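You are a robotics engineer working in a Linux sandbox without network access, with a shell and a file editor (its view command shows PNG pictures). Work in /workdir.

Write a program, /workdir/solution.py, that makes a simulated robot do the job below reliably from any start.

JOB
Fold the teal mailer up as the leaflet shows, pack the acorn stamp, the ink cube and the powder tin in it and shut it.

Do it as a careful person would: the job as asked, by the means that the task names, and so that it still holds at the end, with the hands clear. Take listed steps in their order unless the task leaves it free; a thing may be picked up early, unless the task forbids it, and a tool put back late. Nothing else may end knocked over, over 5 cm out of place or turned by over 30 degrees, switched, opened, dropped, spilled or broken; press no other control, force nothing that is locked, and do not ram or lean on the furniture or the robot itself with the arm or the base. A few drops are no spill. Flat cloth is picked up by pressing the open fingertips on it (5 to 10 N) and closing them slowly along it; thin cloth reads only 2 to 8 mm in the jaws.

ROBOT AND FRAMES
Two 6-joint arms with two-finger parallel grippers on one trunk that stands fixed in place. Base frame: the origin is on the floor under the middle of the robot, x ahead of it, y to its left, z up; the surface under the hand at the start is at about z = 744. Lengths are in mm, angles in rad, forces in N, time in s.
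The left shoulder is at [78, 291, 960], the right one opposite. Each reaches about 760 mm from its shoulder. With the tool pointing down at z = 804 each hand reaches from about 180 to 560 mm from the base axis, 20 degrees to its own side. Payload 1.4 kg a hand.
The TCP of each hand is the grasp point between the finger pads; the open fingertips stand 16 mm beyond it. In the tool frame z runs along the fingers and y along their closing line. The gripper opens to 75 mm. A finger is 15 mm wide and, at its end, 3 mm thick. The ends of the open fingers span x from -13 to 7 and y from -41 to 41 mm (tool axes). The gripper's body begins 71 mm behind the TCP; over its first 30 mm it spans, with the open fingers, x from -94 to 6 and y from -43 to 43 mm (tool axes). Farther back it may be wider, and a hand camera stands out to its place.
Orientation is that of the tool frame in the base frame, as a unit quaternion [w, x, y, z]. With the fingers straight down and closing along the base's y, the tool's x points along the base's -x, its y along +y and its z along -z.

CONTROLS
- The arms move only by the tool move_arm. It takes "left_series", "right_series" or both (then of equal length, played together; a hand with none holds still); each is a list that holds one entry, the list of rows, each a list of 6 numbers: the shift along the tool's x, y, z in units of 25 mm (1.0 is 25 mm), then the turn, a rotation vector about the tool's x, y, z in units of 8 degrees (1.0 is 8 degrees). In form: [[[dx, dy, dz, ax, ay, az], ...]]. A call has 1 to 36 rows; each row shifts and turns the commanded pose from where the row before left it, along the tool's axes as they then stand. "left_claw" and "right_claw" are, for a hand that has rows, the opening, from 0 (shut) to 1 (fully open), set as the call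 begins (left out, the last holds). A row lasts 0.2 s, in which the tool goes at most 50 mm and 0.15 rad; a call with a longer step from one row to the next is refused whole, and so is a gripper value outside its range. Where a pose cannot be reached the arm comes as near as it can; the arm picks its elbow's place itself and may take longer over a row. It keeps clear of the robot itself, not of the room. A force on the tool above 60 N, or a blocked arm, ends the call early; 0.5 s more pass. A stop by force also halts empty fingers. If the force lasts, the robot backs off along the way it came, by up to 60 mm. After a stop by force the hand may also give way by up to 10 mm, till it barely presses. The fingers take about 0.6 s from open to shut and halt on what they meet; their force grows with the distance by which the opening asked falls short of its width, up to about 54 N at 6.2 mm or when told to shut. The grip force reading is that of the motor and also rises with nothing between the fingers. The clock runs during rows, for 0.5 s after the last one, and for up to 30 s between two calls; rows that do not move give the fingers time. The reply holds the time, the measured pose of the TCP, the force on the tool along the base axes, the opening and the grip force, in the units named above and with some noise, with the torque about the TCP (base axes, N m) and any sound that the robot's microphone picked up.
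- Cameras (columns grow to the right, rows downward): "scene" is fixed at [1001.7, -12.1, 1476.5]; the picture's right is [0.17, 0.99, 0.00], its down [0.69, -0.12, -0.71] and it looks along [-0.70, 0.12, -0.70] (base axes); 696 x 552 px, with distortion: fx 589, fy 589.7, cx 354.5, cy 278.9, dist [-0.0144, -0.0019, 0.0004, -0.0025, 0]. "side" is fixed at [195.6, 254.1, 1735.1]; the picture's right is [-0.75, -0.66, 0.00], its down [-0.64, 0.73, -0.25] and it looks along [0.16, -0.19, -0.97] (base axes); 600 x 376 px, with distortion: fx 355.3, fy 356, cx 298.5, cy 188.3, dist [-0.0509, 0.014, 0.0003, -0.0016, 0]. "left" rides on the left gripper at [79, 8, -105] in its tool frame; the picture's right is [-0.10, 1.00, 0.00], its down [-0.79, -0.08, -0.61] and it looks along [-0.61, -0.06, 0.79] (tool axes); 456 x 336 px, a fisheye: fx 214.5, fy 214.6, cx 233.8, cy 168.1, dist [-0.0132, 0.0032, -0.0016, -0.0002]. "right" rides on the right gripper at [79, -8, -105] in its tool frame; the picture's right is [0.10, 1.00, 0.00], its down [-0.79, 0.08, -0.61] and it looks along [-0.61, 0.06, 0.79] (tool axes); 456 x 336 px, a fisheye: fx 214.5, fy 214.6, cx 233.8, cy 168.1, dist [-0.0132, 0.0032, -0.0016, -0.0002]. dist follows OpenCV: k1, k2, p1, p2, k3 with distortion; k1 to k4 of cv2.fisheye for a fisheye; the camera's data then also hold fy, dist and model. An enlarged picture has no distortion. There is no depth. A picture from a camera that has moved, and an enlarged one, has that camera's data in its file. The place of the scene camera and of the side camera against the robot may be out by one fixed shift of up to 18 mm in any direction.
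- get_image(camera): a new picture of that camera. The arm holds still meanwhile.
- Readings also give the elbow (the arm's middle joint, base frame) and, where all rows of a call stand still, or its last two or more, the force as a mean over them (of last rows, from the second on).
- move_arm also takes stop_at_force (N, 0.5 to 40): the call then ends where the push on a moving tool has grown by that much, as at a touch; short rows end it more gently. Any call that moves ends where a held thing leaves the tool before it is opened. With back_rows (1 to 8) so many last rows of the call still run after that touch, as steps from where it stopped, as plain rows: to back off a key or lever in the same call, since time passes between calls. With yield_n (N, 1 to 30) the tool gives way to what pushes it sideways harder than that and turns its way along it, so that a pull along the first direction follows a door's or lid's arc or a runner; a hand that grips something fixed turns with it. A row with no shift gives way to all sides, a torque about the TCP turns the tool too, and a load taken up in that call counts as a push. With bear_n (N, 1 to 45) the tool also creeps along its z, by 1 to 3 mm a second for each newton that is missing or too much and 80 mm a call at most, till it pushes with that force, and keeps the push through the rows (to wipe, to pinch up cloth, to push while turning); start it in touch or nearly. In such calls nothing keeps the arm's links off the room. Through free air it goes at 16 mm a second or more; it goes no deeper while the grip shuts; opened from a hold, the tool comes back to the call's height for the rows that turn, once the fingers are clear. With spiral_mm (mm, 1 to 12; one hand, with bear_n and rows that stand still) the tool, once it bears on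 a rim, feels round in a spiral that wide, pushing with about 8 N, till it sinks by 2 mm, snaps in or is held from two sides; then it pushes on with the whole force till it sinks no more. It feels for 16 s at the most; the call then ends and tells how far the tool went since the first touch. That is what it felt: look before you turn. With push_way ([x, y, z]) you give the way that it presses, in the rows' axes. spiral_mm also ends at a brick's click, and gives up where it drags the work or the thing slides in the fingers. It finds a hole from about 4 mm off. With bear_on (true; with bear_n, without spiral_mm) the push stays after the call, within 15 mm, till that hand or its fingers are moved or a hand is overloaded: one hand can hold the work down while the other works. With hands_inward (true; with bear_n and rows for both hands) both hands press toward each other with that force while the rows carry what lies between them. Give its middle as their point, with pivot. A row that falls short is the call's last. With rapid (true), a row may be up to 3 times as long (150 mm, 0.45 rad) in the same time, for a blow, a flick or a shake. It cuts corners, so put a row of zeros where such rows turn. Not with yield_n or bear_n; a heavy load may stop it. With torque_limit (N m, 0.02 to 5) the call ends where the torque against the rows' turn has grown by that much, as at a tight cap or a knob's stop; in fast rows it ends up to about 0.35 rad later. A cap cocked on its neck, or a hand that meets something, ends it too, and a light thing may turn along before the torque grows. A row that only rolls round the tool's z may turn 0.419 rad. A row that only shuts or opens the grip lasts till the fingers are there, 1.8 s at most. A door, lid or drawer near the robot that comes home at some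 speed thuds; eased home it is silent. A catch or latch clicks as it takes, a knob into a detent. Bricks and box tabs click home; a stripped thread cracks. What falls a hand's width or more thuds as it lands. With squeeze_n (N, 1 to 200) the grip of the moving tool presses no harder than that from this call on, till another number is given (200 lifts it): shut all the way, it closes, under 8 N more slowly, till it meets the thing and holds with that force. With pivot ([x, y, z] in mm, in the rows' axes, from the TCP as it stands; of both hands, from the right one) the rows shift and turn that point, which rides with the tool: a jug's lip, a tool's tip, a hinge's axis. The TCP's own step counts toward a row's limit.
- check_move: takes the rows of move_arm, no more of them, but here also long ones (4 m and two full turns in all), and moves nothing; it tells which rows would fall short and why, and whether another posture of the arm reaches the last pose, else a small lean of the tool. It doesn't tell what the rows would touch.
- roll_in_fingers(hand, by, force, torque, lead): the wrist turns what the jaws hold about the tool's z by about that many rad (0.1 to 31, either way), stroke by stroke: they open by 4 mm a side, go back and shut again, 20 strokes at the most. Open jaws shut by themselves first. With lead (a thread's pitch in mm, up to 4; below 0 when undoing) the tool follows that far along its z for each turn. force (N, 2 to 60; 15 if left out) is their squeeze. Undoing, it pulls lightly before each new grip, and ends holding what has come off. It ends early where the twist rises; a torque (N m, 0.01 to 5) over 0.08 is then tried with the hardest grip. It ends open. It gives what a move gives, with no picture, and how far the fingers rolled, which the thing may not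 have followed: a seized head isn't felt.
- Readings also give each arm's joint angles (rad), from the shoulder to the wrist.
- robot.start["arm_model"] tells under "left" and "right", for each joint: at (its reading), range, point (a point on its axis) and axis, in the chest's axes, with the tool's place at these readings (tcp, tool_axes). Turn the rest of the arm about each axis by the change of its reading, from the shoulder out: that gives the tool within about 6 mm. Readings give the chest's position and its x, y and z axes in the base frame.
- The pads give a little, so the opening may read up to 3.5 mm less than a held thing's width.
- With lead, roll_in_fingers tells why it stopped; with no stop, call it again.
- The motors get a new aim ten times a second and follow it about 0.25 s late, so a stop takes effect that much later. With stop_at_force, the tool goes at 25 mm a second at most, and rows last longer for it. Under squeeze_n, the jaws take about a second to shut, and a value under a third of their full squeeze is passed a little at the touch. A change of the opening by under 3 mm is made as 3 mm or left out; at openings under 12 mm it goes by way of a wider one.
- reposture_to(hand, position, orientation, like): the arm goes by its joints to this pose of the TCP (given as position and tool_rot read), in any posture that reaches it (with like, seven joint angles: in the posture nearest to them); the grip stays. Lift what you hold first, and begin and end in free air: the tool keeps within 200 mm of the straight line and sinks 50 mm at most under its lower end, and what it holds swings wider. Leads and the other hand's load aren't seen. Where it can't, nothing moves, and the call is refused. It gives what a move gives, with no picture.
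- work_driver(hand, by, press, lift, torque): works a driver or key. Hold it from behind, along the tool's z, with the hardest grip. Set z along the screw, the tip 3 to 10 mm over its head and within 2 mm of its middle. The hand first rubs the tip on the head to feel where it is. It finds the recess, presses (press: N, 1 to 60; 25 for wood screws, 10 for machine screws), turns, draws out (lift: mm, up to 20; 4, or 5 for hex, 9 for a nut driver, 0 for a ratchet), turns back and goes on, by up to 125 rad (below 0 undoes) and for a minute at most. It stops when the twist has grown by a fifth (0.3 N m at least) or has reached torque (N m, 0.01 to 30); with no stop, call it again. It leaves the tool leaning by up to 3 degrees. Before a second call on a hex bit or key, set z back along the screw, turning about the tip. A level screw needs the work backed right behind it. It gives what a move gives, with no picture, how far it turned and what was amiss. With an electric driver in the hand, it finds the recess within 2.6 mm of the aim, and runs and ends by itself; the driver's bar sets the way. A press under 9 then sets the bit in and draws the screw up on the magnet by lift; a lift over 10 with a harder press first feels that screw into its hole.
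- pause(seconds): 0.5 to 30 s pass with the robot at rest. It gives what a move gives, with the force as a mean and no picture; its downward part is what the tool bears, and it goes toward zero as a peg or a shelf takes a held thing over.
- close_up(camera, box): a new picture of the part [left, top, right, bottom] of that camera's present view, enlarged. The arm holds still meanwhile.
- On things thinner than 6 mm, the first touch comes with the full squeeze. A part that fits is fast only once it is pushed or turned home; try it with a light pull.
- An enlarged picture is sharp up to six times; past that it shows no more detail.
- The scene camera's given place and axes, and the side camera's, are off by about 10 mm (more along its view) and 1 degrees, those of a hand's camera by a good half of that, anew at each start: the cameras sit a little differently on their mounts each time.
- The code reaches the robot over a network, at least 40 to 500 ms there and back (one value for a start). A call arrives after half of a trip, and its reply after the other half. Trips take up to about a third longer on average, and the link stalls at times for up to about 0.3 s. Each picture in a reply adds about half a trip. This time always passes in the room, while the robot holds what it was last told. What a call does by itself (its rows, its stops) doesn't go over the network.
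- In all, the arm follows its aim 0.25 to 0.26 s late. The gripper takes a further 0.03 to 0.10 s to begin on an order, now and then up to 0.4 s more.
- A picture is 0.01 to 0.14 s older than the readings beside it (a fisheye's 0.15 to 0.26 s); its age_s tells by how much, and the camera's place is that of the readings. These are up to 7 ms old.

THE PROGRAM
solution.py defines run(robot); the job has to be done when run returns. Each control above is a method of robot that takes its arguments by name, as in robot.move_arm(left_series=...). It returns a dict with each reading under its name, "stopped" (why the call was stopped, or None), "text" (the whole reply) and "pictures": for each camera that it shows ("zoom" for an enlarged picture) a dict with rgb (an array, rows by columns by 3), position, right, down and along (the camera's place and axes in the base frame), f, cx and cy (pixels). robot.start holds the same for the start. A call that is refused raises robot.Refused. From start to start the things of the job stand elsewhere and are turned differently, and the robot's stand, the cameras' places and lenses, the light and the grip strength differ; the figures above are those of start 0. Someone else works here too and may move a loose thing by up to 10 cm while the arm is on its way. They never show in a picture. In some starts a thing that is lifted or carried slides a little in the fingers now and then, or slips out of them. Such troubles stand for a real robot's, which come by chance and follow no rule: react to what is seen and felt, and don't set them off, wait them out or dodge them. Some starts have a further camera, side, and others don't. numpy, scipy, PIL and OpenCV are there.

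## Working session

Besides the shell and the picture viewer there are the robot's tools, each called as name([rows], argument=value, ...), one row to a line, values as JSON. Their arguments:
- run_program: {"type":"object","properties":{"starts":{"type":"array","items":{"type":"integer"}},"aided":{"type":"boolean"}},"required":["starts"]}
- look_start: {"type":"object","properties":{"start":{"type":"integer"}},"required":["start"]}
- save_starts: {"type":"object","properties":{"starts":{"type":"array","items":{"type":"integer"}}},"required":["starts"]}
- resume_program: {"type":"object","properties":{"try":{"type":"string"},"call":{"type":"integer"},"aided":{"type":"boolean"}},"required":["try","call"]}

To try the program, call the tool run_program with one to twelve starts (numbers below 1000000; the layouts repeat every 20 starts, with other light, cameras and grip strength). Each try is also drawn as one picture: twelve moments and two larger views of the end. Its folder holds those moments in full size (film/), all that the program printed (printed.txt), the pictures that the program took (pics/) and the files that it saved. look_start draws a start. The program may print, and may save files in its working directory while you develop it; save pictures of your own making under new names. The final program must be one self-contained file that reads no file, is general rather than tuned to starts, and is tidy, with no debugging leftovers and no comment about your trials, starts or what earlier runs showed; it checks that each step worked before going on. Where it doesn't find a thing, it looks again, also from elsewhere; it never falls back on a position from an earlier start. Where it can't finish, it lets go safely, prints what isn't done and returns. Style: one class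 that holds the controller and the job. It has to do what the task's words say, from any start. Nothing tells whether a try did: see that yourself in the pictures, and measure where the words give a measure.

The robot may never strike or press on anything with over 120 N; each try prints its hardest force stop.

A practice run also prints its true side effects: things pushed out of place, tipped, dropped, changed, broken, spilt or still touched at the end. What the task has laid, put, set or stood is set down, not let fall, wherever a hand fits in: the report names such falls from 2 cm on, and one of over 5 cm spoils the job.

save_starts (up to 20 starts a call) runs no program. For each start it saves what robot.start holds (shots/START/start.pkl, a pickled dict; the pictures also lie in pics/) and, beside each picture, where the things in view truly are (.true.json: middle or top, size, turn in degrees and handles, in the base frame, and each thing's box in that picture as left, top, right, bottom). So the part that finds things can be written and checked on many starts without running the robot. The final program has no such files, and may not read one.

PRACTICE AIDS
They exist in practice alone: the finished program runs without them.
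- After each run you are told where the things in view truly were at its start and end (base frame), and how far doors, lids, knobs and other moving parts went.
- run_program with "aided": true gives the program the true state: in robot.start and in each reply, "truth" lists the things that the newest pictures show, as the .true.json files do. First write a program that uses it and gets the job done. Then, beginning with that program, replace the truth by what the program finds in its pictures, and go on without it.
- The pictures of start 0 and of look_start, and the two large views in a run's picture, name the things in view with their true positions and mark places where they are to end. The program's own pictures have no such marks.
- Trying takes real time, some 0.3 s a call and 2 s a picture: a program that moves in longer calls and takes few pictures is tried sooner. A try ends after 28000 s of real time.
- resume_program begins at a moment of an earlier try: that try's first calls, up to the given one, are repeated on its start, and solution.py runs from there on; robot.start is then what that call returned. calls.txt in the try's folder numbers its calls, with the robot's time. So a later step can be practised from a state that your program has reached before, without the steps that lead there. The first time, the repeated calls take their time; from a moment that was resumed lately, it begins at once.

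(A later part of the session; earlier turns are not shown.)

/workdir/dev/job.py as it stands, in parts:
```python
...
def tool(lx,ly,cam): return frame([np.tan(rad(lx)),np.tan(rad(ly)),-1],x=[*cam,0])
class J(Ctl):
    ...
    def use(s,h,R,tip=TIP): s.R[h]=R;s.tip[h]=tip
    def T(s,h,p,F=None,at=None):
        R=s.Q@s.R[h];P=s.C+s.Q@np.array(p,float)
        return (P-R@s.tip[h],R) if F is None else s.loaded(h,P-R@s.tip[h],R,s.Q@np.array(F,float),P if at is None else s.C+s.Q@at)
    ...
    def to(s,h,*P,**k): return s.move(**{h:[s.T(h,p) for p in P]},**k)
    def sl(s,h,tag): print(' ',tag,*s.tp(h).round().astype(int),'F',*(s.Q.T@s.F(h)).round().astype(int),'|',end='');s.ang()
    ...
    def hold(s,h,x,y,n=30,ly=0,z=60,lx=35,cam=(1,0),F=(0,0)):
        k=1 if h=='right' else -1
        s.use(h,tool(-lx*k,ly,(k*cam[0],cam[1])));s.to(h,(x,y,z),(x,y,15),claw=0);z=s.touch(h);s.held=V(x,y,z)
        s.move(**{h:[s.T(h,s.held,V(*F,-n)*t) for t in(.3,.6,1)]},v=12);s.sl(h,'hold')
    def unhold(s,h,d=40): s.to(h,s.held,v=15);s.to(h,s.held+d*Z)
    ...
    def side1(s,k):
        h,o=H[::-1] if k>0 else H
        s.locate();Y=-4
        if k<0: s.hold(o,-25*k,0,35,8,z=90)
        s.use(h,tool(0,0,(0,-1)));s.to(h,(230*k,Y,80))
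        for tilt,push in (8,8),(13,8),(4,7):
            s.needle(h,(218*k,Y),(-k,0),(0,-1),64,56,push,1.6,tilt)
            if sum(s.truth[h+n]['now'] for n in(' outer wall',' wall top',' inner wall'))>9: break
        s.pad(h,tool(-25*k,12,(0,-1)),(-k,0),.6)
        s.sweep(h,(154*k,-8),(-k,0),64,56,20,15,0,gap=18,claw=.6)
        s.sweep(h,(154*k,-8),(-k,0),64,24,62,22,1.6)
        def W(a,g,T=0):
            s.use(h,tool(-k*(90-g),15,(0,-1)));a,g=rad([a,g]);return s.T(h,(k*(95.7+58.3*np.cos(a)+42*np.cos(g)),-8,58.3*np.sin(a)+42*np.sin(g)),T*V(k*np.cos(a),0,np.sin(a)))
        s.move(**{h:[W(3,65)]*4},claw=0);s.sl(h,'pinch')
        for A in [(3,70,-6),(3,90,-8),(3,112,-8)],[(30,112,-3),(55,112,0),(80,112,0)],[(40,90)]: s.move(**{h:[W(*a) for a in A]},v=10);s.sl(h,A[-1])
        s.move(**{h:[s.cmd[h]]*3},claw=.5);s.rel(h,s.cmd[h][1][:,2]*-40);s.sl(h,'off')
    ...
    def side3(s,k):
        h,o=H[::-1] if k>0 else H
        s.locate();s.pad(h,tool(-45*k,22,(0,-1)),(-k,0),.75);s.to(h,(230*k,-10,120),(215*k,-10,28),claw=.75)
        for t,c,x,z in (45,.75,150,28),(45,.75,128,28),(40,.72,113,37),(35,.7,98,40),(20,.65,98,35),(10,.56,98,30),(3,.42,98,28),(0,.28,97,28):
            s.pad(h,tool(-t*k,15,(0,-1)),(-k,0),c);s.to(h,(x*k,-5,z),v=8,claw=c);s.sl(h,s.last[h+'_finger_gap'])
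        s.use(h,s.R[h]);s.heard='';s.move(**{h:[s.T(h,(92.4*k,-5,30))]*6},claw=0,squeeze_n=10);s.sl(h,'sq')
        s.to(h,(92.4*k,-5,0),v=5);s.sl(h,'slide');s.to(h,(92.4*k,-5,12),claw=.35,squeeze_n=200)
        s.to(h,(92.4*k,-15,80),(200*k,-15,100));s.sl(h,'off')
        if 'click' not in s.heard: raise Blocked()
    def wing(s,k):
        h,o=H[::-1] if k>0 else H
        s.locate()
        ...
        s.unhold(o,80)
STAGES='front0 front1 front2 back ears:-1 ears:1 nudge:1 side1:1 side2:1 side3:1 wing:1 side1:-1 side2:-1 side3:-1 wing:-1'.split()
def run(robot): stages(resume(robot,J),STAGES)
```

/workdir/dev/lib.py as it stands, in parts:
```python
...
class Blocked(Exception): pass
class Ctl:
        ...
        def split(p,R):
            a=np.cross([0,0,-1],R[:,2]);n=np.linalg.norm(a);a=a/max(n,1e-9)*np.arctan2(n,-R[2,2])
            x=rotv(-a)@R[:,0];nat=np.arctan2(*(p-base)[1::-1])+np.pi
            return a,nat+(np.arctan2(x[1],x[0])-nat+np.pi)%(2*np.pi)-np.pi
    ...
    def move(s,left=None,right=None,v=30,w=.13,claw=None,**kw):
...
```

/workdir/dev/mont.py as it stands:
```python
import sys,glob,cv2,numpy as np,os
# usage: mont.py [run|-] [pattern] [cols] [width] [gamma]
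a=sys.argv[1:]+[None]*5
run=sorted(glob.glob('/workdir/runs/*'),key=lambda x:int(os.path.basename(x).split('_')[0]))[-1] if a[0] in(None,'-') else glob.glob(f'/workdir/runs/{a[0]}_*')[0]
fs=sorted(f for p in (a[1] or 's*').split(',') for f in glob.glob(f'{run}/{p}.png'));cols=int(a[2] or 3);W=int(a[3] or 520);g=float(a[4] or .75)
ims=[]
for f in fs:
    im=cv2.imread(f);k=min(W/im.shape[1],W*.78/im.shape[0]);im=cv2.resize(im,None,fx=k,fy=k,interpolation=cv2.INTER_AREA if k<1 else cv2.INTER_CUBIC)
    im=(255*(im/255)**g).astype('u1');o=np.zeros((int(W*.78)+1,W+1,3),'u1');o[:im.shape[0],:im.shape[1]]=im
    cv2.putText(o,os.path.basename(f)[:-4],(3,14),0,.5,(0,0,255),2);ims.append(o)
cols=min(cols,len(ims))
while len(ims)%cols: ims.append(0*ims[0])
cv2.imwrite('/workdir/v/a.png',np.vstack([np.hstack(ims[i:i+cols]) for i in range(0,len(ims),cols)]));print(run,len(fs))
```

```bash
cd /workdir && python - <<'E'
s=open('dev/job.py').read()
s=s.replace("s.move(**{h:[s.T(h,(92.4*k,-5,30))]*6},claw=0,squeeze_n=10);s.sl(h,'sq')","s.move(**{h:[s.T(h,(92.4*k,-5,28))]*4},claw=0);s.sl(h,'sq');s.move(**{h:[s.cmd[h]]*3},claw=0,squeeze_n=10)")
open('dev/job.py','w').write(s)
E
dev/s -f side3:1 | awk '/== side1|== side2/{p=1} /== side3|== wing/{p=0} !p' | tail -n +9;python dev/mont.py 0 's*' 3 400 1
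```

```text
  21.5 98 -4 33 F 4 -2 6 | rfe=90 rbe=90 row=89 riw=62 {rfe/riw:1 Rfin-/row:2}
  sq 93 -3 33 F 1 0 6 | rwt=72 riw=108 {Rpad-/row:41 Rfin-/row:17 Rpad+/riw:52 floor/riwtab:11 Rfin+/riw:17}
   heard: click, click
  slide 93 0 14 F 2 -3 18 | rwt=82 riw=98
  off 200 -15 100 F -3 2 0 | {Rpad-/row:26 Rfin-/row:26 Rpad+/riw:25 Rfin+/riw:25}
== wing:1
  behind 140 108 84 F 10 -8 0 | l=-42 rlw=-5 {Rpad+/rlw:8}
  w 128 50 115 F 2 6 1 | bw=92 l=-23 rlw=7 {rbe/row:0 bw/rwt:1 bw/riw:0 Rpad-/rlw:2}
  w 111 30 117 F 4 6 0 | l=-7 {Lj5/tf:1}
  w 95 33 117 F 6 6 0 | tf=-2 rlw=5
  w 89 42 118 F 15 1 2 | X=373 Y=128 yaw=-78 {Rfin-/l:4 Rfin-/tf:9 Rfin-/rlw:1}
  w 82 54 118 F 16 1 2 | X=377 Y=131 yaw=-75
  sq 85 63 121 F 20 6 9 | l=1 tf=-22 rlw=12 {Rpad-/rlw:20 Rfin-/rlw:20 rbe/row:0 Lj5/tf:8 Rpad+/rlw:23 Rfin+/l:8 Rfin-/l:25 Rfin+/rlw:12 Rpad+/l:2}
  out 110 44 123 F -2 -1 0 | l=-5 tf=-8 rlw=7
 bw=82 l=-44 rlw=3
== side3:-1
  56.3 -150 -8 29 F -3 -2 3 | low=54 lwt=64 liw=25 {Lpad-/liw:2 !PLATE}
  56.2 -128 -8 28 F -4 1 0 | low=70 lwt=67 {lfe/low:0}
  54.0 -114 -5 37 F -3 1 -1 | liw=27
  52.7 -104 -5 37 F -6 0 2 | lfe=88 low=80 {Lpad+/low:5 lbe/low:0}
  48.8 -100 -5 35 F -4 -1 3 | lbe=89 low=86 lwt=77 liw=32
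  42.0 -98 -4 31 F -4 -1 5 | low=88 lwt=88 liw=37 {lbe/liw:0 lbe/lwt:1}
  31.7 -98 -4 30 F -4 -1 7 | lwt=94 liw=48 {lbe/lwt:6 lbe/liw:4 rbe/row:0}
  21.5 -97 -4 30 F -4 -1 6 | lfe=90 lbe=91 liw=64 {lfe/liw:1 Lfin+/low:2}
  sq -93 -4 30 F -1 0 6 | low=90 lwt=71 liw=109 {floor/liwtab:12 Lpad+/low:39 Lfin+/low:19 Lpad-/liw:53 Lfin-/liw:16}
   heard: click, click
  slide -93 0 6 F -2 -3 17 | lwt=83 liw=98
  off -200 -14 100 F 3 2 -1 | {floor/liwtab:0 lfe/liw:7 lbe/liw:8 Lpad+/low:26 Lfin+/low:26 Lpad-/liw:25 Lfin-/liw:25}
== wing:-1
  behind -140 108 82 F -9 2 2 | llw=-6 {Lpad-/llw:9}
  w -128 49 115 F -4 4 0 | bw=92 l=-25 llw=14 {rbe/row:1 lbe/low:0 bw/lwt:0 bw/rwt:0 Lpad+/llw:2}
  w -109 25 117 F -6 5 0 | l=-6 llw=16 {bw/liw:0 bw/riw:0}
  w -94 28 118 F -9 5 2 | l=-4 llw=9 {Rj5/tf:1 Lfin+/l:7 Lfin+/tf:1}
  w -85 43 118 F -16 2 4 | X=385 Y=124 yaw=-79 {Lfin+/tf:9}
  w -77 55 118 F -16 3 4 | X=392 Y=122 yaw=-83 {Lfin+/llw:1}
  sq -78 69 121 F -23 7 13 | l=4 tf=-23 llw=15 {Lpad+/llw:22 Lfin+/llw:22 Rj5/tf:7 Lpad-/llw:19 Lfin+/l:33 Lpad-/l:3 Lfin-/l:8 Lfin-/llw:11 rbe/row:1}
  out -111 44 122 F 3 -1 0 | l=-3 tf=-9
 fw=86 bw=84 l=-43 tf=-8 llw=7 lfe=90 lbe=90 low=90 lwt=82 liw=98 rlw=3 rfe=90 rbe=90 row=90 rwt=82 riw=98 X=388 Y=123 Z=737 yaw=-83 {rbe/row:1}
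clock 381.9 real 15
/workdir/runs/0_sim 12
```

View /workdir/v/a.png

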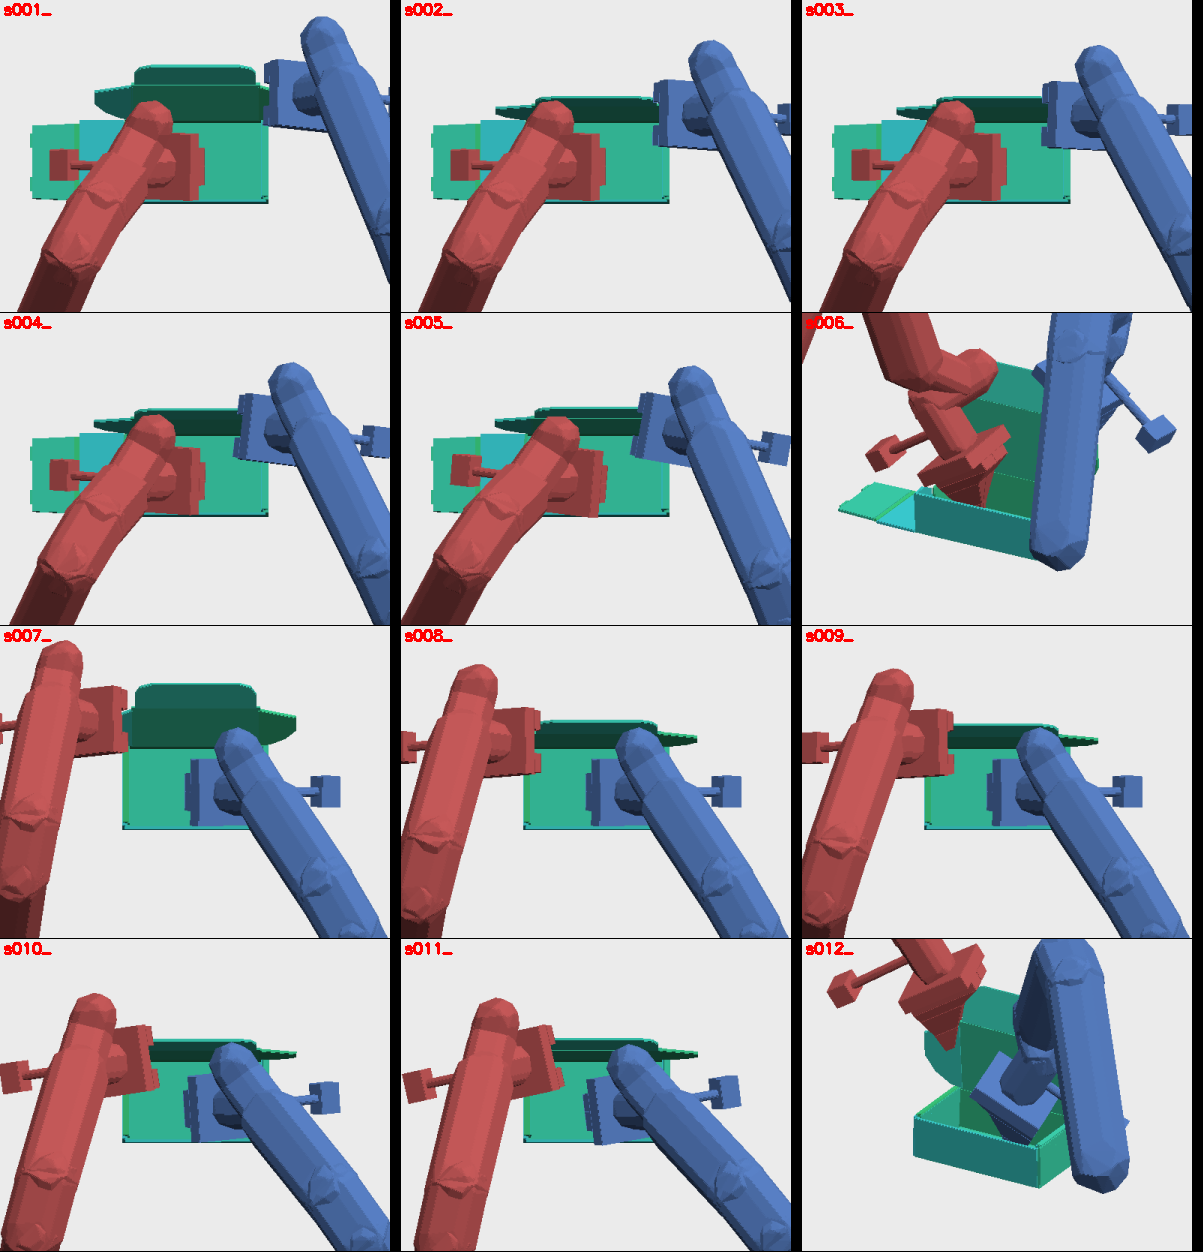

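```bash
cd /workdir
python - <<'E'
s=open('dev/job.py').read()
s=s.replace("side3:1 wing:1 side1:-1 side2:-1 side3:-1 wing:-1'","side3:1 side1:-1 side2:-1 side3:-1'")
s=s.replace("        if 'click' not in s.heard: raise Blocked()\n","        if 'click' not in s.heard: raise Blocked()\n        s.unhold(o,80)\n")
s=s.replace("        if k<0: s.hold(o,-25*k,0,35,8,z=90)\n        s.use(h,tool(0,0,(0,-1)));s.to(h,(230*k,Y,80))\n","        s.use(h,tool(0,0,(0,-1)));s.to(h,(230*k,Y,90))\n        if k<0: s.hold(o,-25*k,0,35,8,z=90)\n")
open('dev/job.py','w').write(s)
E
cat > solution.py <<'E'
import sys,io,contextlib,traceback
sys.path.insert(0,'/workdir/dev')
def run(robot):
    import exp
    o=io.StringIO()
    with contextlib.redirect_stdout(o):
        try: exp.run(robot)
        except Exception: print(traceback.format_exc())
    open('out.txt','w').write(o.getvalue())
    print(*o.getvalue().split('\n')[-3:],sep='\n')
E
```

```text
(no output)
```

run_program(starts=[34,54,74,94,114,6], aided=true)

```text
start 34: the program ran to its end; ended at 80 s after 41 calls; force stops 0; side effects: so mailer right side is still touched; picture: runs/050_start34/film.png
truly, at the start (base frame, mm): teal mailer middle [374.0, 121.0, 737.0], turned -84.0 degrees; acorn stamp middle [485.0, -214.0, 753.0], turned 34.0 degrees; teal mailer inside top [378.0, 121.0, 738.0], turned -84.0 degrees; ink cube middle [522.0, -275.0, 751.0], turned 20.0 degrees; powder tin middle [549.0, -341.0, 752.0], turned 38.0 degrees; teal mailer right front ear middle [305.0, -3.0, 737.0], turned to -0.0 degrees (shut 90.0, open 0.0); teal mailer front wall middle [292.0, 112.0, 737.0], turned to 0.0 degrees (shut 90.0, open 0.0); teal mailer right outer wall middle [387.0, -3.0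, 737.0], turned to -0.0 degrees (shut 90.0, open 0.0); teal mailer right wall top middle [390.0, -36.0, 737.0], turned to 0.0 degrees (shut 90.0, open 0.0); teal mailer right inner wall middle [394.0, -67.0, 737.0], turned to 0.0 degrees (shut 90.0, open 0.0); teal mailer left front ear middle [280.0, 228.0, 737.0], turned to -0.0 degrees (shut 90.0, open 0.0); teal mailer right back ear middle [467.0, 14.0, 737.0], turned to 0.0 degrees (shut 90.0, open 0.0); teal mailer back wall middle [457.0, 130.0, 737.0], turned to -0.0 degrees (shut 90.0, open 0.0); teal mailer left outer wall middle [361.0, 245.0, 737.0], turned to -0.0 degrees (shut 90.0, open 0.0); teal mailer left wall top middle [357.0, 277.0, 737.0], turned to 0.0 degrees (shut 90.0, open 0.0); teal mailer left back ear middle [443.0, 245.0, 737.0], turned to 0.0 degrees (shut 90.0, open 0.0)
truly, at the end (base frame, mm): teal mailer middle [378.0, 130.0, 737.0], turned -84.0 degrees; acorn stamp middle [485.0, -214.0, 753.0], turned 34.0 degrees; teal mailer inside top [382.0, 130.0, 738.0], turned -84.0 degrees; ink cube middle [522.0, -275.0, 751.0], turned 20.0 degrees; powder tin middle [549.0, -341.0, 752.0], turned 38.0 degrees; teal mailer right wall top middle [394.0, -27.0, 737.0], turned to 0.6 degrees (shut 90.0, open 0.0); teal mailer right outer wall middle [391.0, 5.0, 737.0], turned to -0.1 degrees (shut 90.0, open 0.0); teal mailer right inner wall middle [397.0, -59.0, 737.0], turned to -0.0 degrees (shut 90.0, open 0.0); teal mailer right back ear middle [471.0, 22.0, 739.0], turned to 0.2 degrees (shut 90.0, open 0.0); teal mailer right front ear middle [309.0, 6.0, 737.0], turned to 0.0 degrees (shut 90.0, open 0.0); teal mailer front wall middle [296.0, 121.0, 737.0], turned to 0.3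 degrees (shut 90.0, open 0.0); teal mailer left front ear middle [286.0, 237.0, 737.0], turned to -0.0 degrees (shut 90.0, open 0.0); teal mailer left outer wall middle [366.0, 254.0, 737.0], turned to 0.4 degrees (shut 90.0, open 0.0); teal mailer back wall middle [461.0, 138.0, 739.0], turned to 3.6 degrees (shut 90.0, open 0.0); teal mailer right lid wing middle [553.0, 41.0, 744.0], turned to 0.1 degrees (shut 90.0, open 0.0); teal mailer left wall top middle [363.0, 286.0, 737.0], turned to -0.0 degrees (shut 90.0, open 0.0)
truly, parts that move: teal mailer right front ear turns from 90 (shut) to 0 (open) degrees: -0 at the start, -0 to -0 on the way, 0 at the end; teal mailer front wall turns from 90 (shut) to 0 (open) degrees: 0 at the start, 0 to 6 on the way, 0.3 at the end; teal mailer right outer wall turns from 90 (shut) to 0 (open) degrees: -0 at the start, -0.1 to 2.1 on the way, -0.1 at the end; teal mailer right wall top turns from 90 (shut) to 0 (open) degrees: 0 at the start, 0 to 0.6 on the way, 0.6 at the end; teal mailer right inner wall turns from 90 (shut) to 0 (open) degrees: 0 at the start, 0 to 0 on the way, -0 at the end; teal mailer left front ear turns from 90 (shut) to 0 (open) degrees: -0 at the start, -0 to -0 on the way, -0 at the end; teal mailer right back ear turns from 90 (shut) to 0 (open) degrees: 0 at the start, 0 to 0.2 on the way, 0.2 at the end; teal mailer back wall turns from 90 (shut) to 0 (open) degrees: -0 at the start, -0 to 17.3 on the way, 3.6 at the end
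FAIL fw 0.3
== end at call 41

start 54: the program ran to its end; ended at 294 s after 154 calls; force stops 0; side effects: so mailer is still touched; picture: runs/050_start54/film.png
truly, at the start (base frame, mm): teal mailer middle [374.0, 121.0, 737.0], turned -84.0 degrees; acorn stamp middle [485.0, -214.0, 753.0], turned 34.0 degrees; teal mailer inside top [378.0, 121.0, 738.0], turned -84.0 degrees; ink cube middle [522.0, -275.0, 751.0], turned 20.0 degrees; powder tin middle [549.0, -341.0, 752.0], turned 38.0 degrees; teal mailer front wall middle [292.0, 112.0, 737.0], turned to 0.0 degrees (shut 90.0, open 0.0); teal mailer right front ear middle [305.0, -3.0, 737.0], turned to -0.0 degrees (shut 90.0, open 0.0); teal mailer right outer wall middle [387.0, -3.0, 737.0], turned to -0.0 degrees (shut 90.0, open 0.0); teal mailer right wall top middle [390.0, -36.0, 737.0], turned to 0.0 degrees (shut 90.0, open 0.0); teal mailer back wall middle [457.0, 130.0, 737.0], turned to -0.0 degrees (shut 90.0, open 0.0); teal mailer right back ear middle [467.0, 14.0, 737.0], turned to 0.0 degrees (shut 90.0, open 0.0); teal mailer right inner wall middle [394.0, -67.0, 737.0], turned to 0.0 degrees (shut 90.0, open 0.0); teal mailer left front ear middle [280.0, 228.0, 737.0], turned to -0.0 degrees (shut 90.0, open 0.0); teal mailer left outer wall middle [361.0, 245.0, 737.0], turned to -0.0 degrees (shut 90.0, open 0.0); teal mailer left wall top middle [357.0, 277.0, 737.0], turned to 0.0 degrees (shut 90.0, open 0.0); teal mailer left back ear middle [443.0, 245.0, 737.0], turned to 0.0 degrees (shut 90.0, open 0.0)
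truly, at the end (base frame, mm): teal mailer middle [379.0, 127.0, 737.0], turned -82.0 degrees; acorn stamp middle [485.0, -214.0, 753.0], turned 34.0 degrees; teal mailer inside top [383.0, 127.0, 738.0], turned -82.0 degrees; ink cube middle [522.0, -275.0, 751.0], turned 20.0 degrees; powder tin middle [549.0, -341.0, 752.0], turned 38.0 degrees; teal mailer front wall middle [324.0, 119.0, 765.0], turned to 87.0 degrees (shut 90.0, open 0.0); teal mailer left front ear middle [334.0, 215.0, 766.0], turned to 86.1 degrees (shut 90.0, open 0.0); teal mailer back wall middle [436.0, 134.0, 766.0], turned to 82.5 degrees (shut 90.0, open 0.0); teal mailer left back ear middle [400.0, 225.0, 767.0], turned to 83.8 degrees (shut 90.0, open 0.0); teal mailer left outer wall middle [361.0, 250.0, 737.0], turned to 0.2 degrees (shut 90.0, open 0.0); teal mailer right inner wall middle [391.0, 38.0, 768.0], turned to 100.6 degrees (shut 90.0, open 0.0); teal mailer right wall top middle [391.0, 35.0, 796.0], turned to 78.5 degrees (shut 90.0, open 0.0); teal mailer left wall top middle [357.0, 282.0, 737.0], turned to -0.0 degrees (shut 90.0, open 0.0); teal mailer lid middle [471.0, 139.0, 836.0], turned to -29.8 degrees (shut 90.0, open 0.0); teal mailer right outer wall middle [392.0, 31.0, 766.0], turned to 89.6 degrees (shut 90.0, open 0.0); teal mailer right front ear middle [360.0, 30.0, 766.0], turned to 89.5 degrees (shut 90.0, open 0.0)
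truly, parts that move: teal mailer front wall turns from 90 (shut) to 0 (open) degrees: 0 at the start, 0 to 159.2 on the way, 87 at the end; teal mailer right front ear turns from 90 (shut) to 0 (open) degrees: -0 at the start, -58.4 to 168.3 on the way, 89.5 at the end; teal mailer right outer wall turns from 90 (shut) to 0 (open) degrees: -0 at the start, -1.2 to 90.5 on the way, 89.6 at the end; teal mailer right wall top turns from 90 (shut) to 0 (open) degrees: 0 at the start, 0 to 124.4 on the way, 78.5 at the end; teal mailer back wall turns from 90 (shut) to 0 (open) degrees: -0 at the start, -0 to 93.1 on the way, 82.5 at the end; teal mailer right back ear turns from 90 (shut) to 0 (open) degrees: 0 at the start, -61.9 to 158.2 on the way, 89.8 at the end; teal mailer right inner wall turns from 90 (shut) to 0 (open) degrees: 0 at the start, 0 to 110.7 on the way, 100.6 at the end; teal mailer left front ear turns from 90 (shut) to 0 (open) degrees: -0 at the start, -58.4 to 168.6 on the way, 86.1 at the end
  off 200 -16 100 F -2 4 0 | rwt=78 riw=101 
== end at call 154

start 74: the program ran to its end; ended at 232 s after 116 calls; force stops 1, the hardest at 60 N; side effects: so mailer is still touched; picture: runs/050_start74/film.png
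truly, at the start (base frame, mm): teal mailer middle [374.0, 121.0, 737.0], turned -84.0 degrees; acorn stamp middle [485.0, -214.0, 753.0], turned 34.0 degrees; teal mailer inside top [378.0, 121.0, 738.0], turned -84.0 degrees; ink cube middle [522.0, -275.0, 751.0], turned 20.0 degrees; powder tin middle [549.0, -341.0, 752.0], turned 38.0 degrees; teal mailer front wall middle [292.0, 112.0, 737.0], turned to 0.0 degrees (shut 90.0, open 0.0); teal mailer right front ear middle [305.0, -3.0, 737.0], turned to -0.0 degrees (shut 90.0, open 0.0); teal mailer left front ear middle [280.0, 228.0, 737.0], turned to -0.0 degrees (shut 90.0, open 0.0); teal mailer right outer wall middle [387.0, -3.0, 737.0], turned to -0.0 degrees (shut 90.0, open 0.0); teal mailer right wall top middle [390.0, -36.0, 737.0], turned to 0.0 degrees (shut 90.0, open 0.0); teal mailer left outer wall middle [361.0, 245.0, 737.0], turned to -0.0 degrees (shut 90.0, open 0.0); teal mailer back wall middle [457.0, 130.0, 737.0], turned to -0.0 degrees (shut 90.0, open 0.0); teal mailer right inner wall middle [394.0, -67.0, 737.0], turned to 0.0 degrees (shut 90.0, open 0.0); teal mailer left wall top middle [357.0, 277.0, 737.0], turned to 0.0 degrees (shut 90.0, open 0.0); teal mailer right back ear middle [467.0, 14.0, 737.0], turned to 0.0 degrees (shut 90.0, open 0.0); teal mailer left inner wall middle [354.0, 309.0, 737.0], turned to 0.0 degrees (shut 90.0, open 0.0)
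truly, at the end (base frame, mm): teal mailer middle [380.0, 123.0, 737.0], turned -82.0 degrees; acorn stamp middle [485.0, -214.0, 753.0], turned 34.0 degrees; teal mailer inside top [384.0, 124.0, 738.0], turned -82.0 degrees; ink cube middle [522.0, -275.0, 751.0], turned 20.0 degrees; powder tin middle [549.0, -341.0, 752.0], turned 38.0 degrees; teal mailer left front ear middle [337.0, 212.0, 765.0], turned to 87.4 degrees (shut 90.0, open 0.0); teal mailer front wall middle [326.0, 116.0, 766.0], turned to 89.5 degrees (shut 90.0, open 0.0); teal mailer right inner wall middle [405.0, -63.0, 748.0], turned to 2.0 degrees (shut 90.0, open 0.0); teal mailer left back ear middle [399.0, 222.0, 766.0], turned to 83.2 degrees (shut 90.0, open 0.0); teal mailer back wall middle [436.0, 131.0, 766.0], turned to 85.2 degrees (shut 90.0, open 0.0); teal mailer right wall top middle [401.0, -33.0, 738.0], turned to 15.8 degrees (shut 90.0, open 0.0); teal mailer left outer wall middle [363.0, 247.0, 737.0], turned to 0.0 degrees (shut 90.0, open 0.0); teal mailer right outer wall middle [397.0, -1.0, 737.0], turned to 0.1 degrees (shut 90.0, open 0.0); teal mailer right front ear middle [362.0, 26.0, 765.0], turned to 86.4 degrees (shut 90.0, open 0.0); teal mailer right back ear middle [425.0, 33.0, 766.0], turned to 81.3 degrees (shut 90.0, open 0.0); teal mailer right lid wing middle [483.0, 31.0, 838.0], turned to 0.1 degrees (shut 90.0, open 0.0)
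truly, parts that move: teal mailer front wall turns from 90 (shut) to 0 (open) degrees: 0 at the start, 0 to 163.3 on the way, 89.5 at the end; teal mailer right front ear turns from 90 (shut) to 0 (open) degrees: -0 at the start, -78.8 to 169.4 on the way, 86.4 at the end; teal mailer left front ear turns from 90 (shut) to 0 (open) degrees: -0 at the start, -78.8 to 169.2 on the way, 87.4 at the end; teal mailer right outer wall turns from 90 (shut) to 0 (open) degrees: -0 at the start, -2.5 to 4.4 on the way, 0.1 at the end; teal mailer right wall top turns from 90 (shut) to 0 (open) degrees: 0 at the start, 0 to 40.2 on the way, 15.8 at the end; teal mailer left outer wall turns from 90 (shut) to 0 (open) degrees: -0 at the start, -0 to 3.7 on the way, 0 at the end; teal mailer back wall turns from 90 (shut) to 0 (open) degrees: -0 at the start, -0 to 92.6 on the way, 85.2 at the end; teal mailer right inner wall turns from 90 (shut) to 0 (open) degrees: 0 at the start, 0 to 15.4 on the way, 2 at the end
  STOP stopped in row 2 (left hand): the force on the tool passed i
== end at call 116

start 94: the program ran to its end; ended at 82 s after 41 calls; force stops 0; side effects: so mailer right side is still touched; picture: runs/050_start94/film.png
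truly, at the start (base frame, mm): teal mailer middle [374.0, 121.0, 737.0], turned -84.0 degrees; acorn stamp middle [485.0, -214.0, 753.0], turned 34.0 degrees; teal mailer inside top [378.0, 121.0, 738.0], turned -84.0 degrees; ink cube middle [522.0, -275.0, 751.0], turned 20.0 degrees; powder tin middle [549.0, -341.0, 752.0], turned 38.0 degrees; teal mailer front wall middle [292.0, 112.0, 737.0], turned to 0.0 degrees (shut 90.0, open 0.0); teal mailer right front ear middle [305.0, -3.0, 737.0], turned to -0.0 degrees (shut 90.0, open 0.0); teal mailer right outer wall middle [387.0, -3.0, 737.0], turned to -0.0 degrees (shut 90.0, open 0.0); teal mailer left front ear middle [280.0, 228.0, 737.0], turned to -0.0 degrees (shut 90.0, open 0.0); teal mailer right wall top middle [390.0, -36.0, 737.0], turned to 0.0 degrees (shut 90.0, open 0.0); teal mailer right inner wall middle [394.0, -67.0, 737.0], turned to 0.0 degrees (shut 90.0, open 0.0); teal mailer left outer wall middle [361.0, 245.0, 737.0], turned to -0.0 degrees (shut 90.0, open 0.0); teal mailer back wall middle [457.0, 130.0, 737.0], turned to -0.0 degrees (shut 90.0, open 0.0); teal mailer right back ear middle [467.0, 14.0, 737.0], turned to 0.0 degrees (shut 90.0, open 0.0); teal mailer left wall top middle [357.0, 277.0, 737.0], turned to 0.0 degrees (shut 90.0, open 0.0); teal mailer left back ear middle [443.0, 245.0, 737.0], turned to 0.0 degrees (shut 90.0, open 0.0)
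truly, at the end (base frame, mm): teal mailer middle [375.0, 122.0, 737.0], turned -85.0 degrees; acorn stamp middle [485.0, -214.0, 753.0], turned 34.0 degrees; teal mailer inside top [379.0, 122.0, 738.0], turned -85.0 degrees; ink cube middle [522.0, -275.0, 751.0], turned 20.0 degrees; powder tin middle [549.0, -341.0, 752.0], turned 38.0 degrees; teal mailer right wall top middle [390.0, -35.0, 737.0], turned to 0.5 degrees (shut 90.0, open 0.0); teal mailer right outer wall middle [387.0, -3.0, 737.0], turned to -0.1 degrees (shut 90.0, open 0.0); teal mailer right inner wall middle [393.0, -67.0, 737.0], turned to 0.1 degrees (shut 90.0, open 0.0); teal mailer right front ear middle [304.0, -2.0, 737.0], turned to -0.0 degrees (shut 90.0, open 0.0); teal mailer right back ear middle [467.0, 14.0, 737.0], turned to 0.1 degrees (shut 90.0, open 0.0); teal mailer front wall middle [292.0, 114.0, 737.0], turned to 0.1 degrees (shut 90.0, open 0.0); teal mailer left front ear middle [282.0, 230.0, 737.0], turned to 0.1 degrees (shut 90.0, open 0.0); teal mailer left outer wall middle [363.0, 246.0, 737.0], turned to 0.1 degrees (shut 90.0, open 0.0); teal mailer back wall middle [458.0, 130.0, 737.0], turned to 0.0 degrees (shut 90.0, open 0.0); teal mailer right lid wing middle [549.0, 32.0, 737.0], turned to 0.1 degrees (shut 90.0, open 0.0); teal mailer left wall top middle [360.0, 278.0, 737.0], turned to -0.0 degrees (shut 90.0, open 0.0)
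truly, parts that move: teal mailer front wall turns from 90 (shut) to 0 (open) degrees: 0 at the start, 0 to 0.2 on the way, 0.1 at the end; teal mailer right front ear turns from 90 (shut) to 0 (open) degrees: -0 at the start, -0 to -0 on the way, -0 at the end; teal mailer right outer wall turns from 90 (shut) to 0 (open) degrees: -0 at the start, -0.1 to 0.2 on the way, -0.1 at the end; teal mailer left front ear turns from 90 (shut) to 0 (open) degrees: -0 at the start, -0 to 0.1 on the way, 0.1 at the end; teal mailer right wall top turns from 90 (shut) to 0 (open) degrees: 0 at the start, 0 to 0.5 on the way, 0.5 at the end; teal mailer right inner wall turns from 90 (shut) to 0 (open) degrees: 0 at the start, 0 to 0.1 on the way, 0.1 at the end; teal mailer left outer wall turns from 90 (shut) to 0 (open) degrees: -0 at the start, -0 to 0.1 on the way, 0.1 at the end; teal mailer back wall turns from 90 (shut) to 0 (open) degrees: -0 at the start, -0 to 0.2 on the way, 0 at the end
FAIL fw 0.1
== end at call 41

start 114: the program ran to its end; ended at 84 s after 41 calls; force stops 0; side effects: so mailer right side is still touched; picture: runs/050_start114/film.png
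truly, at the start (base frame, mm): teal mailer middle [374.0, 121.0, 737.0], turned -84.0 degrees; acorn stamp middle [485.0, -214.0, 753.0], turned 34.0 degrees; teal mailer inside top [378.0, 121.0, 738.0], turned -84.0 degrees; ink cube middle [522.0, -275.0, 751.0], turned 20.0 degrees; powder tin middle [549.0, -341.0, 752.0], turned 38.0 degrees; teal mailer front wall middle [292.0, 112.0, 737.0], turned to 0.0 degrees (shut 90.0, open 0.0); teal mailer right front ear middle [305.0, -3.0, 737.0], turned to -0.0 degrees (shut 90.0, open 0.0); teal mailer left front ear middle [280.0, 228.0, 737.0], turned to -0.0 degrees (shut 90.0, open 0.0); teal mailer right outer wall middle [387.0, -3.0, 737.0], turned to -0.0 degrees (shut 90.0, open 0.0); teal mailer right wall top middle [390.0, -36.0, 737.0], turned to 0.0 degrees (shut 90.0, open 0.0); teal mailer left outer wall middle [361.0, 245.0, 737.0], turned to -0.0 degrees (shut 90.0, open 0.0); teal mailer back wall middle [457.0, 130.0, 737.0], turned to -0.0 degrees (shut 90.0, open 0.0); teal mailer right inner wall middle [394.0, -67.0, 737.0], turned to 0.0 degrees (shut 90.0, open 0.0); teal mailer left wall top middle [357.0, 277.0, 737.0], turned to 0.0 degrees (shut 90.0, open 0.0); teal mailer right back ear middle [467.0, 14.0, 737.0], turned to 0.0 degrees (shut 90.0, open 0.0); teal mailer left inner wall middle [354.0, 309.0, 737.0], turned to 0.0 degrees (shut 90.0, open 0.0)
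truly, at the end (base frame, mm): teal mailer middle [378.0, 133.0, 737.0], turned -85.0 degrees; acorn stamp middle [485.0, -214.0, 753.0], turned 34.0 degrees; teal mailer inside top [382.0, 133.0, 738.0], turned -85.0 degrees; ink cube middle [522.0, -275.0, 751.0], turned 20.0 degrees; powder tin middle [549.0, -341.0, 752.0], turned 38.0 degrees; teal mailer right wall top middle [391.0, -24.0, 737.0], turned to 0.6 degrees (shut 90.0, open 0.0); teal mailer right outer wall middle [388.0, 8.0, 737.0], turned to -0.1 degrees (shut 90.0, open 0.0); teal mailer right inner wall middle [393.0, -56.0, 737.0], turned to -0.0 degrees (shut 90.0, open 0.0); teal mailer right front ear middle [306.0, 11.0, 737.0], turned to 0.0 degrees (shut 90.0, open 0.0); teal mailer right back ear middle [469.0, 23.0, 738.0], turned to 0.2 degrees (shut 90.0, open 0.0); teal mailer front wall middle [296.0, 126.0, 737.0], turned to 0.2 degrees (shut 90.0, open 0.0); teal mailer left front ear middle [288.0, 242.0, 737.0], turned to -0.0 degrees (shut 90.0, open 0.0); teal mailer left outer wall middle [369.0, 257.0, 737.0], turned to 0.3 degrees (shut 90.0, open 0.0); teal mailer back wall middle [461.0, 139.0, 738.0], turned to 3.2 degrees (shut 90.0, open 0.0); teal mailer right lid wing middle [551.0, 40.0, 743.0], turned to 0.1 degrees (shut 90.0, open 0.0); teal mailer left wall top middle [366.0, 290.0, 737.0], turned to -0.0 degrees (shut 90.0, open 0.0)
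truly, parts that move: teal mailer front wall turns from 90 (shut) to 0 (open) degrees: 0 at the start, 0 to 6 on the way, 0.2 at the end; teal mailer right front ear turns from 90 (shut) to 0 (open) degrees: -0 at the start, -0 to -0 on the way, 0 at the end; teal mailer left front ear turns from 90 (shut) to 0 (open) degrees: -0 at the start, -0 to -0 on the way, -0 at the end; teal mailer right outer wall turns from 90 (shut) to 0 (open) degrees: -0 at the start, -0.1 to 2 on the way, -0.1 at the end; teal mailer right wall top turns from 90 (shut) to 0 (open) degrees: 0 at the start, 0 to 0.6 on the way, 0.6 at the end; teal mailer left outer wall turns from 90 (shut) to 0 (open) degrees: -0 at the start, -0 to 1.7 on the way, 0.3 at the end; teal mailer back wall turns from 90 (shut) to 0 (open) degrees: -0 at the start, -0 to 17.4 on the way, 3.2 at the end; teal mailer right inner wall turns from 90 (shut) to 0 (open) degrees: 0 at the start, 0 to 0 on the way, -0 at the end
FAIL fw 0.2
== end at call 41

start 6: the program ran to its end; ended at 89 s after 41 calls; force stops 0; side effects: so mailer right side is still touched; picture: runs/050_start6/film.png
truly, at the start (base frame, mm): teal mailer middle [382.0, 157.0, 745.0], turned -80.0 degrees; acorn stamp middle [527.0, -157.0, 762.0], turned 38.0 degrees; teal mailer inside top [386.0, 157.0, 746.0], turned -80.0 degrees; ink cube middle [573.0, -222.0, 761.0], turned 24.0 degrees; powder tin middle [609.0, -293.0, 760.0], turned 42.0 degrees; teal mailer front wall middle [301.0, 143.0, 745.0], turned to 0.0 degrees (shut 90.0, open 0.0); teal mailer right front ear middle [321.0, 29.0, 745.0], turned to -0.0 degrees (shut 90.0, open 0.0); teal mailer right outer wall middle [403.0,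 33.0, 745.0], turned to -0.0 degrees (shut 90.0, open 0.0); teal mailer right wall top middle [408.0, 1.0, 745.0], turned to 0.0 degrees (shut 90.0, open 0.0); teal mailer left front ear middle [282.0, 258.0, 745.0], turned to -0.0 degrees (shut 90.0, open 0.0); teal mailer back wall middle [464.0, 170.0, 745.0], turned to -0.0 degrees (shut 90.0, open 0.0); teal mailer right inner wall middle [414.0, -30.0, 745.0], turned to 0.0 degrees (shut 90.0, open 0.0); teal mailer right back ear middle [482.0, 56.0, 745.0], turned to 0.0 degrees (shut 90.0, open 0.0); teal mailer left outer wall middle [362.0, 280.0, 745.0], turned to -0.0 degrees (shut 90.0, open 0.0); stamp set parts board middle [569.0, -224.0, 748.0], turned 32.0 degrees; teal mailer left wall top middle [356.0, 312.0, 745.0], turned to 0.0 degrees (shut 90.0, open 0.0)
truly, at the end (base frame, mm): teal mailer middle [384.0, 164.0, 745.0], turned -84.0 degrees; acorn stamp middle [527.0, -157.0, 762.0], turned 38.0 degrees; teal mailer inside top [388.0, 164.0, 747.0], turned -84.0 degrees; ink cube middle [573.0, -222.0, 761.0], turned 24.0 degrees; powder tin middle [609.0, -293.0, 760.0], turned 42.0 degrees; teal mailer right wall top middle [402.0, 7.0, 745.0], turned to 0.8 degrees (shut 90.0, open 0.0); teal mailer right inner wall middle [405.0, -24.0, 745.0], turned to -0.0 degrees (shut 90.0, open 0.0); teal mailer right outer wall middle [398.0, 39.0, 745.0], turned to -0.1 degrees (shut 90.0, open 0.0); teal mailer right front ear middle [316.0, 39.0, 745.0], turned to 0.1 degrees (shut 90.0, open 0.0); teal mailer right back ear middle [478.0, 57.0, 745.0], turned to 0.2 degrees (shut 90.0, open 0.0); teal mailer front wall middle [302.0, 154.0, 745.0], turned to 0.0 degrees (shut 90.0, open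 0.0); teal mailer left front ear middle [290.0, 270.0, 745.0], turned to 0.0 degrees (shut 90.0, open 0.0); teal mailer left outer wall middle [370.0, 288.0, 745.0], turned to 0.0 degrees (shut 90.0, open 0.0); teal mailer right lid wing middle [560.0, 77.0, 745.0], turned to 0.1 degrees (shut 90.0, open 0.0); teal mailer back wall middle [466.0, 173.0, 745.0], turned to 0.1 degrees (shut 90.0, open 0.0); teal mailer left wall top middle [366.0, 320.0, 745.0], turned to -0.0 degrees (shut 90.0, open 0.0)
truly, parts that move: teal mailer front wall turns from 90 (shut) to 0 (open) degrees: 0 at the start, 0 to 0 on the way, 0 at the end; teal mailer right front ear turns from 90 (shut) to 0 (open) degrees: -0 at the start, -0.1 to 0.1 on the way, 0.1 at the end; teal mailer right outer wall turns from 90 (shut) to 0 (open) degrees: -0 at the start, -0.1 to 0.1 on the way, -0.1 at the end; teal mailer right wall top turns from 90 (shut) to 0 (open) degrees: 0 at the start, 0 to 0.8 on the way, 0.8 at the end; teal mailer left front ear turns from 90 (shut) to 0 (open) degrees: -0 at the start, -0.1 to -0 on the way, 0 at the end; teal mailer back wall turns from 90 (shut) to 0 (open) degrees: -0 at the start, -0 to 0.3 on the way, 0.1 at the end; teal mailer right inner wall turns from 90 (shut) to 0 (open) degrees: 0 at the start, 0 to 0 on the way, -0 at the end; teal mailer right back ear turns from 90 (shut) to 0 (open) degrees: 0 at the start, 0 to 0.2 on the way, 0.2 at the end
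FAIL fw 0.0
== end at call 41
```

```bash
cd /workdir; for s in 34 54 74 94 114 6; do echo "## $s"; sed -n 2,6p runs/050_start$s/out.txt | cut -c1-110; done; tail -5 runs/050_start54/out.txt; tail -4 runs/050_start74/out.txt; grep hold runs/050_start74/out.txt
```

```text
## 34
  hold 33 82 -7 F -2 0 25 | X=378 Y=127 Z=737 yaw=-84 
  push -0.5 -44 -103 0 F -2 -8 2 | 
  up -46 -91 56 F -1 -6 -1 | fw=6 row=2 bw=17 low=2 X=382 Z=753 tilt=17 
  up -38 -13 137 F -1 -1 0 | fw=0 row=0 bw=3 X=380 Z=739 tilt=3 
  off -45 -45 146 F -1 -2 0 | 
## 54
  hold 37 77 -8 F -1 0 29 | X=374 Y=121 Z=737 yaw=-84 
  push -0.5 -44 -108 0 F -1 -9 1 | 
  up -46 -97 56 F -1 -8 -1 | fw=6 row=3 bw=17 low=2 X=377 Z=753 tilt=17 
  up -47 -36 136 F -2 -6 3 | fw=8 bw=52 X=396 Y=124 Z=780 tilt=52 
  off -45 -44 146 F 1 1 1 | fw=0 bw=15 X=376 Y=122 Z=750 tilt=15 
## 74
  hold 39 77 -8 F 0 -2 29 | X=374 Y=121 Z=737 yaw=-84 
  push -0.8 -43 -108 0 F 2 -8 3 | 
  up -44 -97 56 F 0 -6 -1 | fw=6 row=3 low=2 bw=17 X=377 Z=753 tilt=17 
  up -46 -36 136 F -4 -7 2 | fw=8 bw=52 X=396 Y=124 Z=780 tilt=52 
  off -46 -45 147 F 1 2 1 | fw=0 bw=16 X=376 Y=122 Z=751 tilt=15 
## 94
  hold 35 79 -7 F -4 1 26 | X=374 Y=121 Z=737 yaw=-84 
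  push -1.0 -45 -108 0 F -1 -9 7 | 
  up -35 -70 58 F 1 1 -1 | 
  up -38 -13 136 F -2 -2 -1 | 
  off -45 -44 145 F -1 -1 -1 | 
## 114
  hold 32 83 -7 F -4 3 25 | X=378 Y=127 Z=737 yaw=-84 
  push -0.5 -44 -101 1 F 0 -6 0 | X=380 
  up -45 -90 57 F 1 -5 -2 | fw=6 row=2 low=2 bw=17 X=383 Y=129 Z=753 tilt=18 
  up -38 -13 136 F -3 -3 0 | fw=0 row=0 bw=2 X=381 Z=739 tilt=2 
  off -46 -43 147 F 1 1 0 | 
## 6
  hold 31 76 3 F -4 3 28 | X=384 Y=161 Z=745 yaw=-81 
  push -0.1 -46 -100 1 F 0 -4 -1 | X=388 yaw=-84 
  up -37 -71 60 F 3 2 -1 | 
  up -37 -13 138 F -1 -2 -1 | 
  off -45 -43 147 F 2 2 1 | 
  21.1 97 -4 30 F 2 -2 1 | row=89 riw=91 
  sq 92 -4 29 F -2 2 4 | rwt=69 riw=111 
  slide 92 -3 9 F 1 0 11 | rwt=76 bw=82 riw=105 
  off 200 -16 100 F -2 4 0 | rwt=78 riw=101 
== end at call 154
  up 207 -5 19 F 6 0 -1 | row=3 rwt=7 riw=7 
  up 186 -5 48 F 5 -1 2 | row=0 rwt=40 riw=15 
  STOP stopped in row 2 (left hand): the force on the tool passed i
== end at call 116
  hold 39 77 -8 F 0 -2 29 | X=374 Y=121 Z=737 yaw=-84 
  hold 141 -9 -10 F -3 2 43 | rwt=2 Y=124 
  hold 35 -12 -7 F 1 -2 36 | 
  hold -30 -11 -4 F -4 -4 50 | 
```

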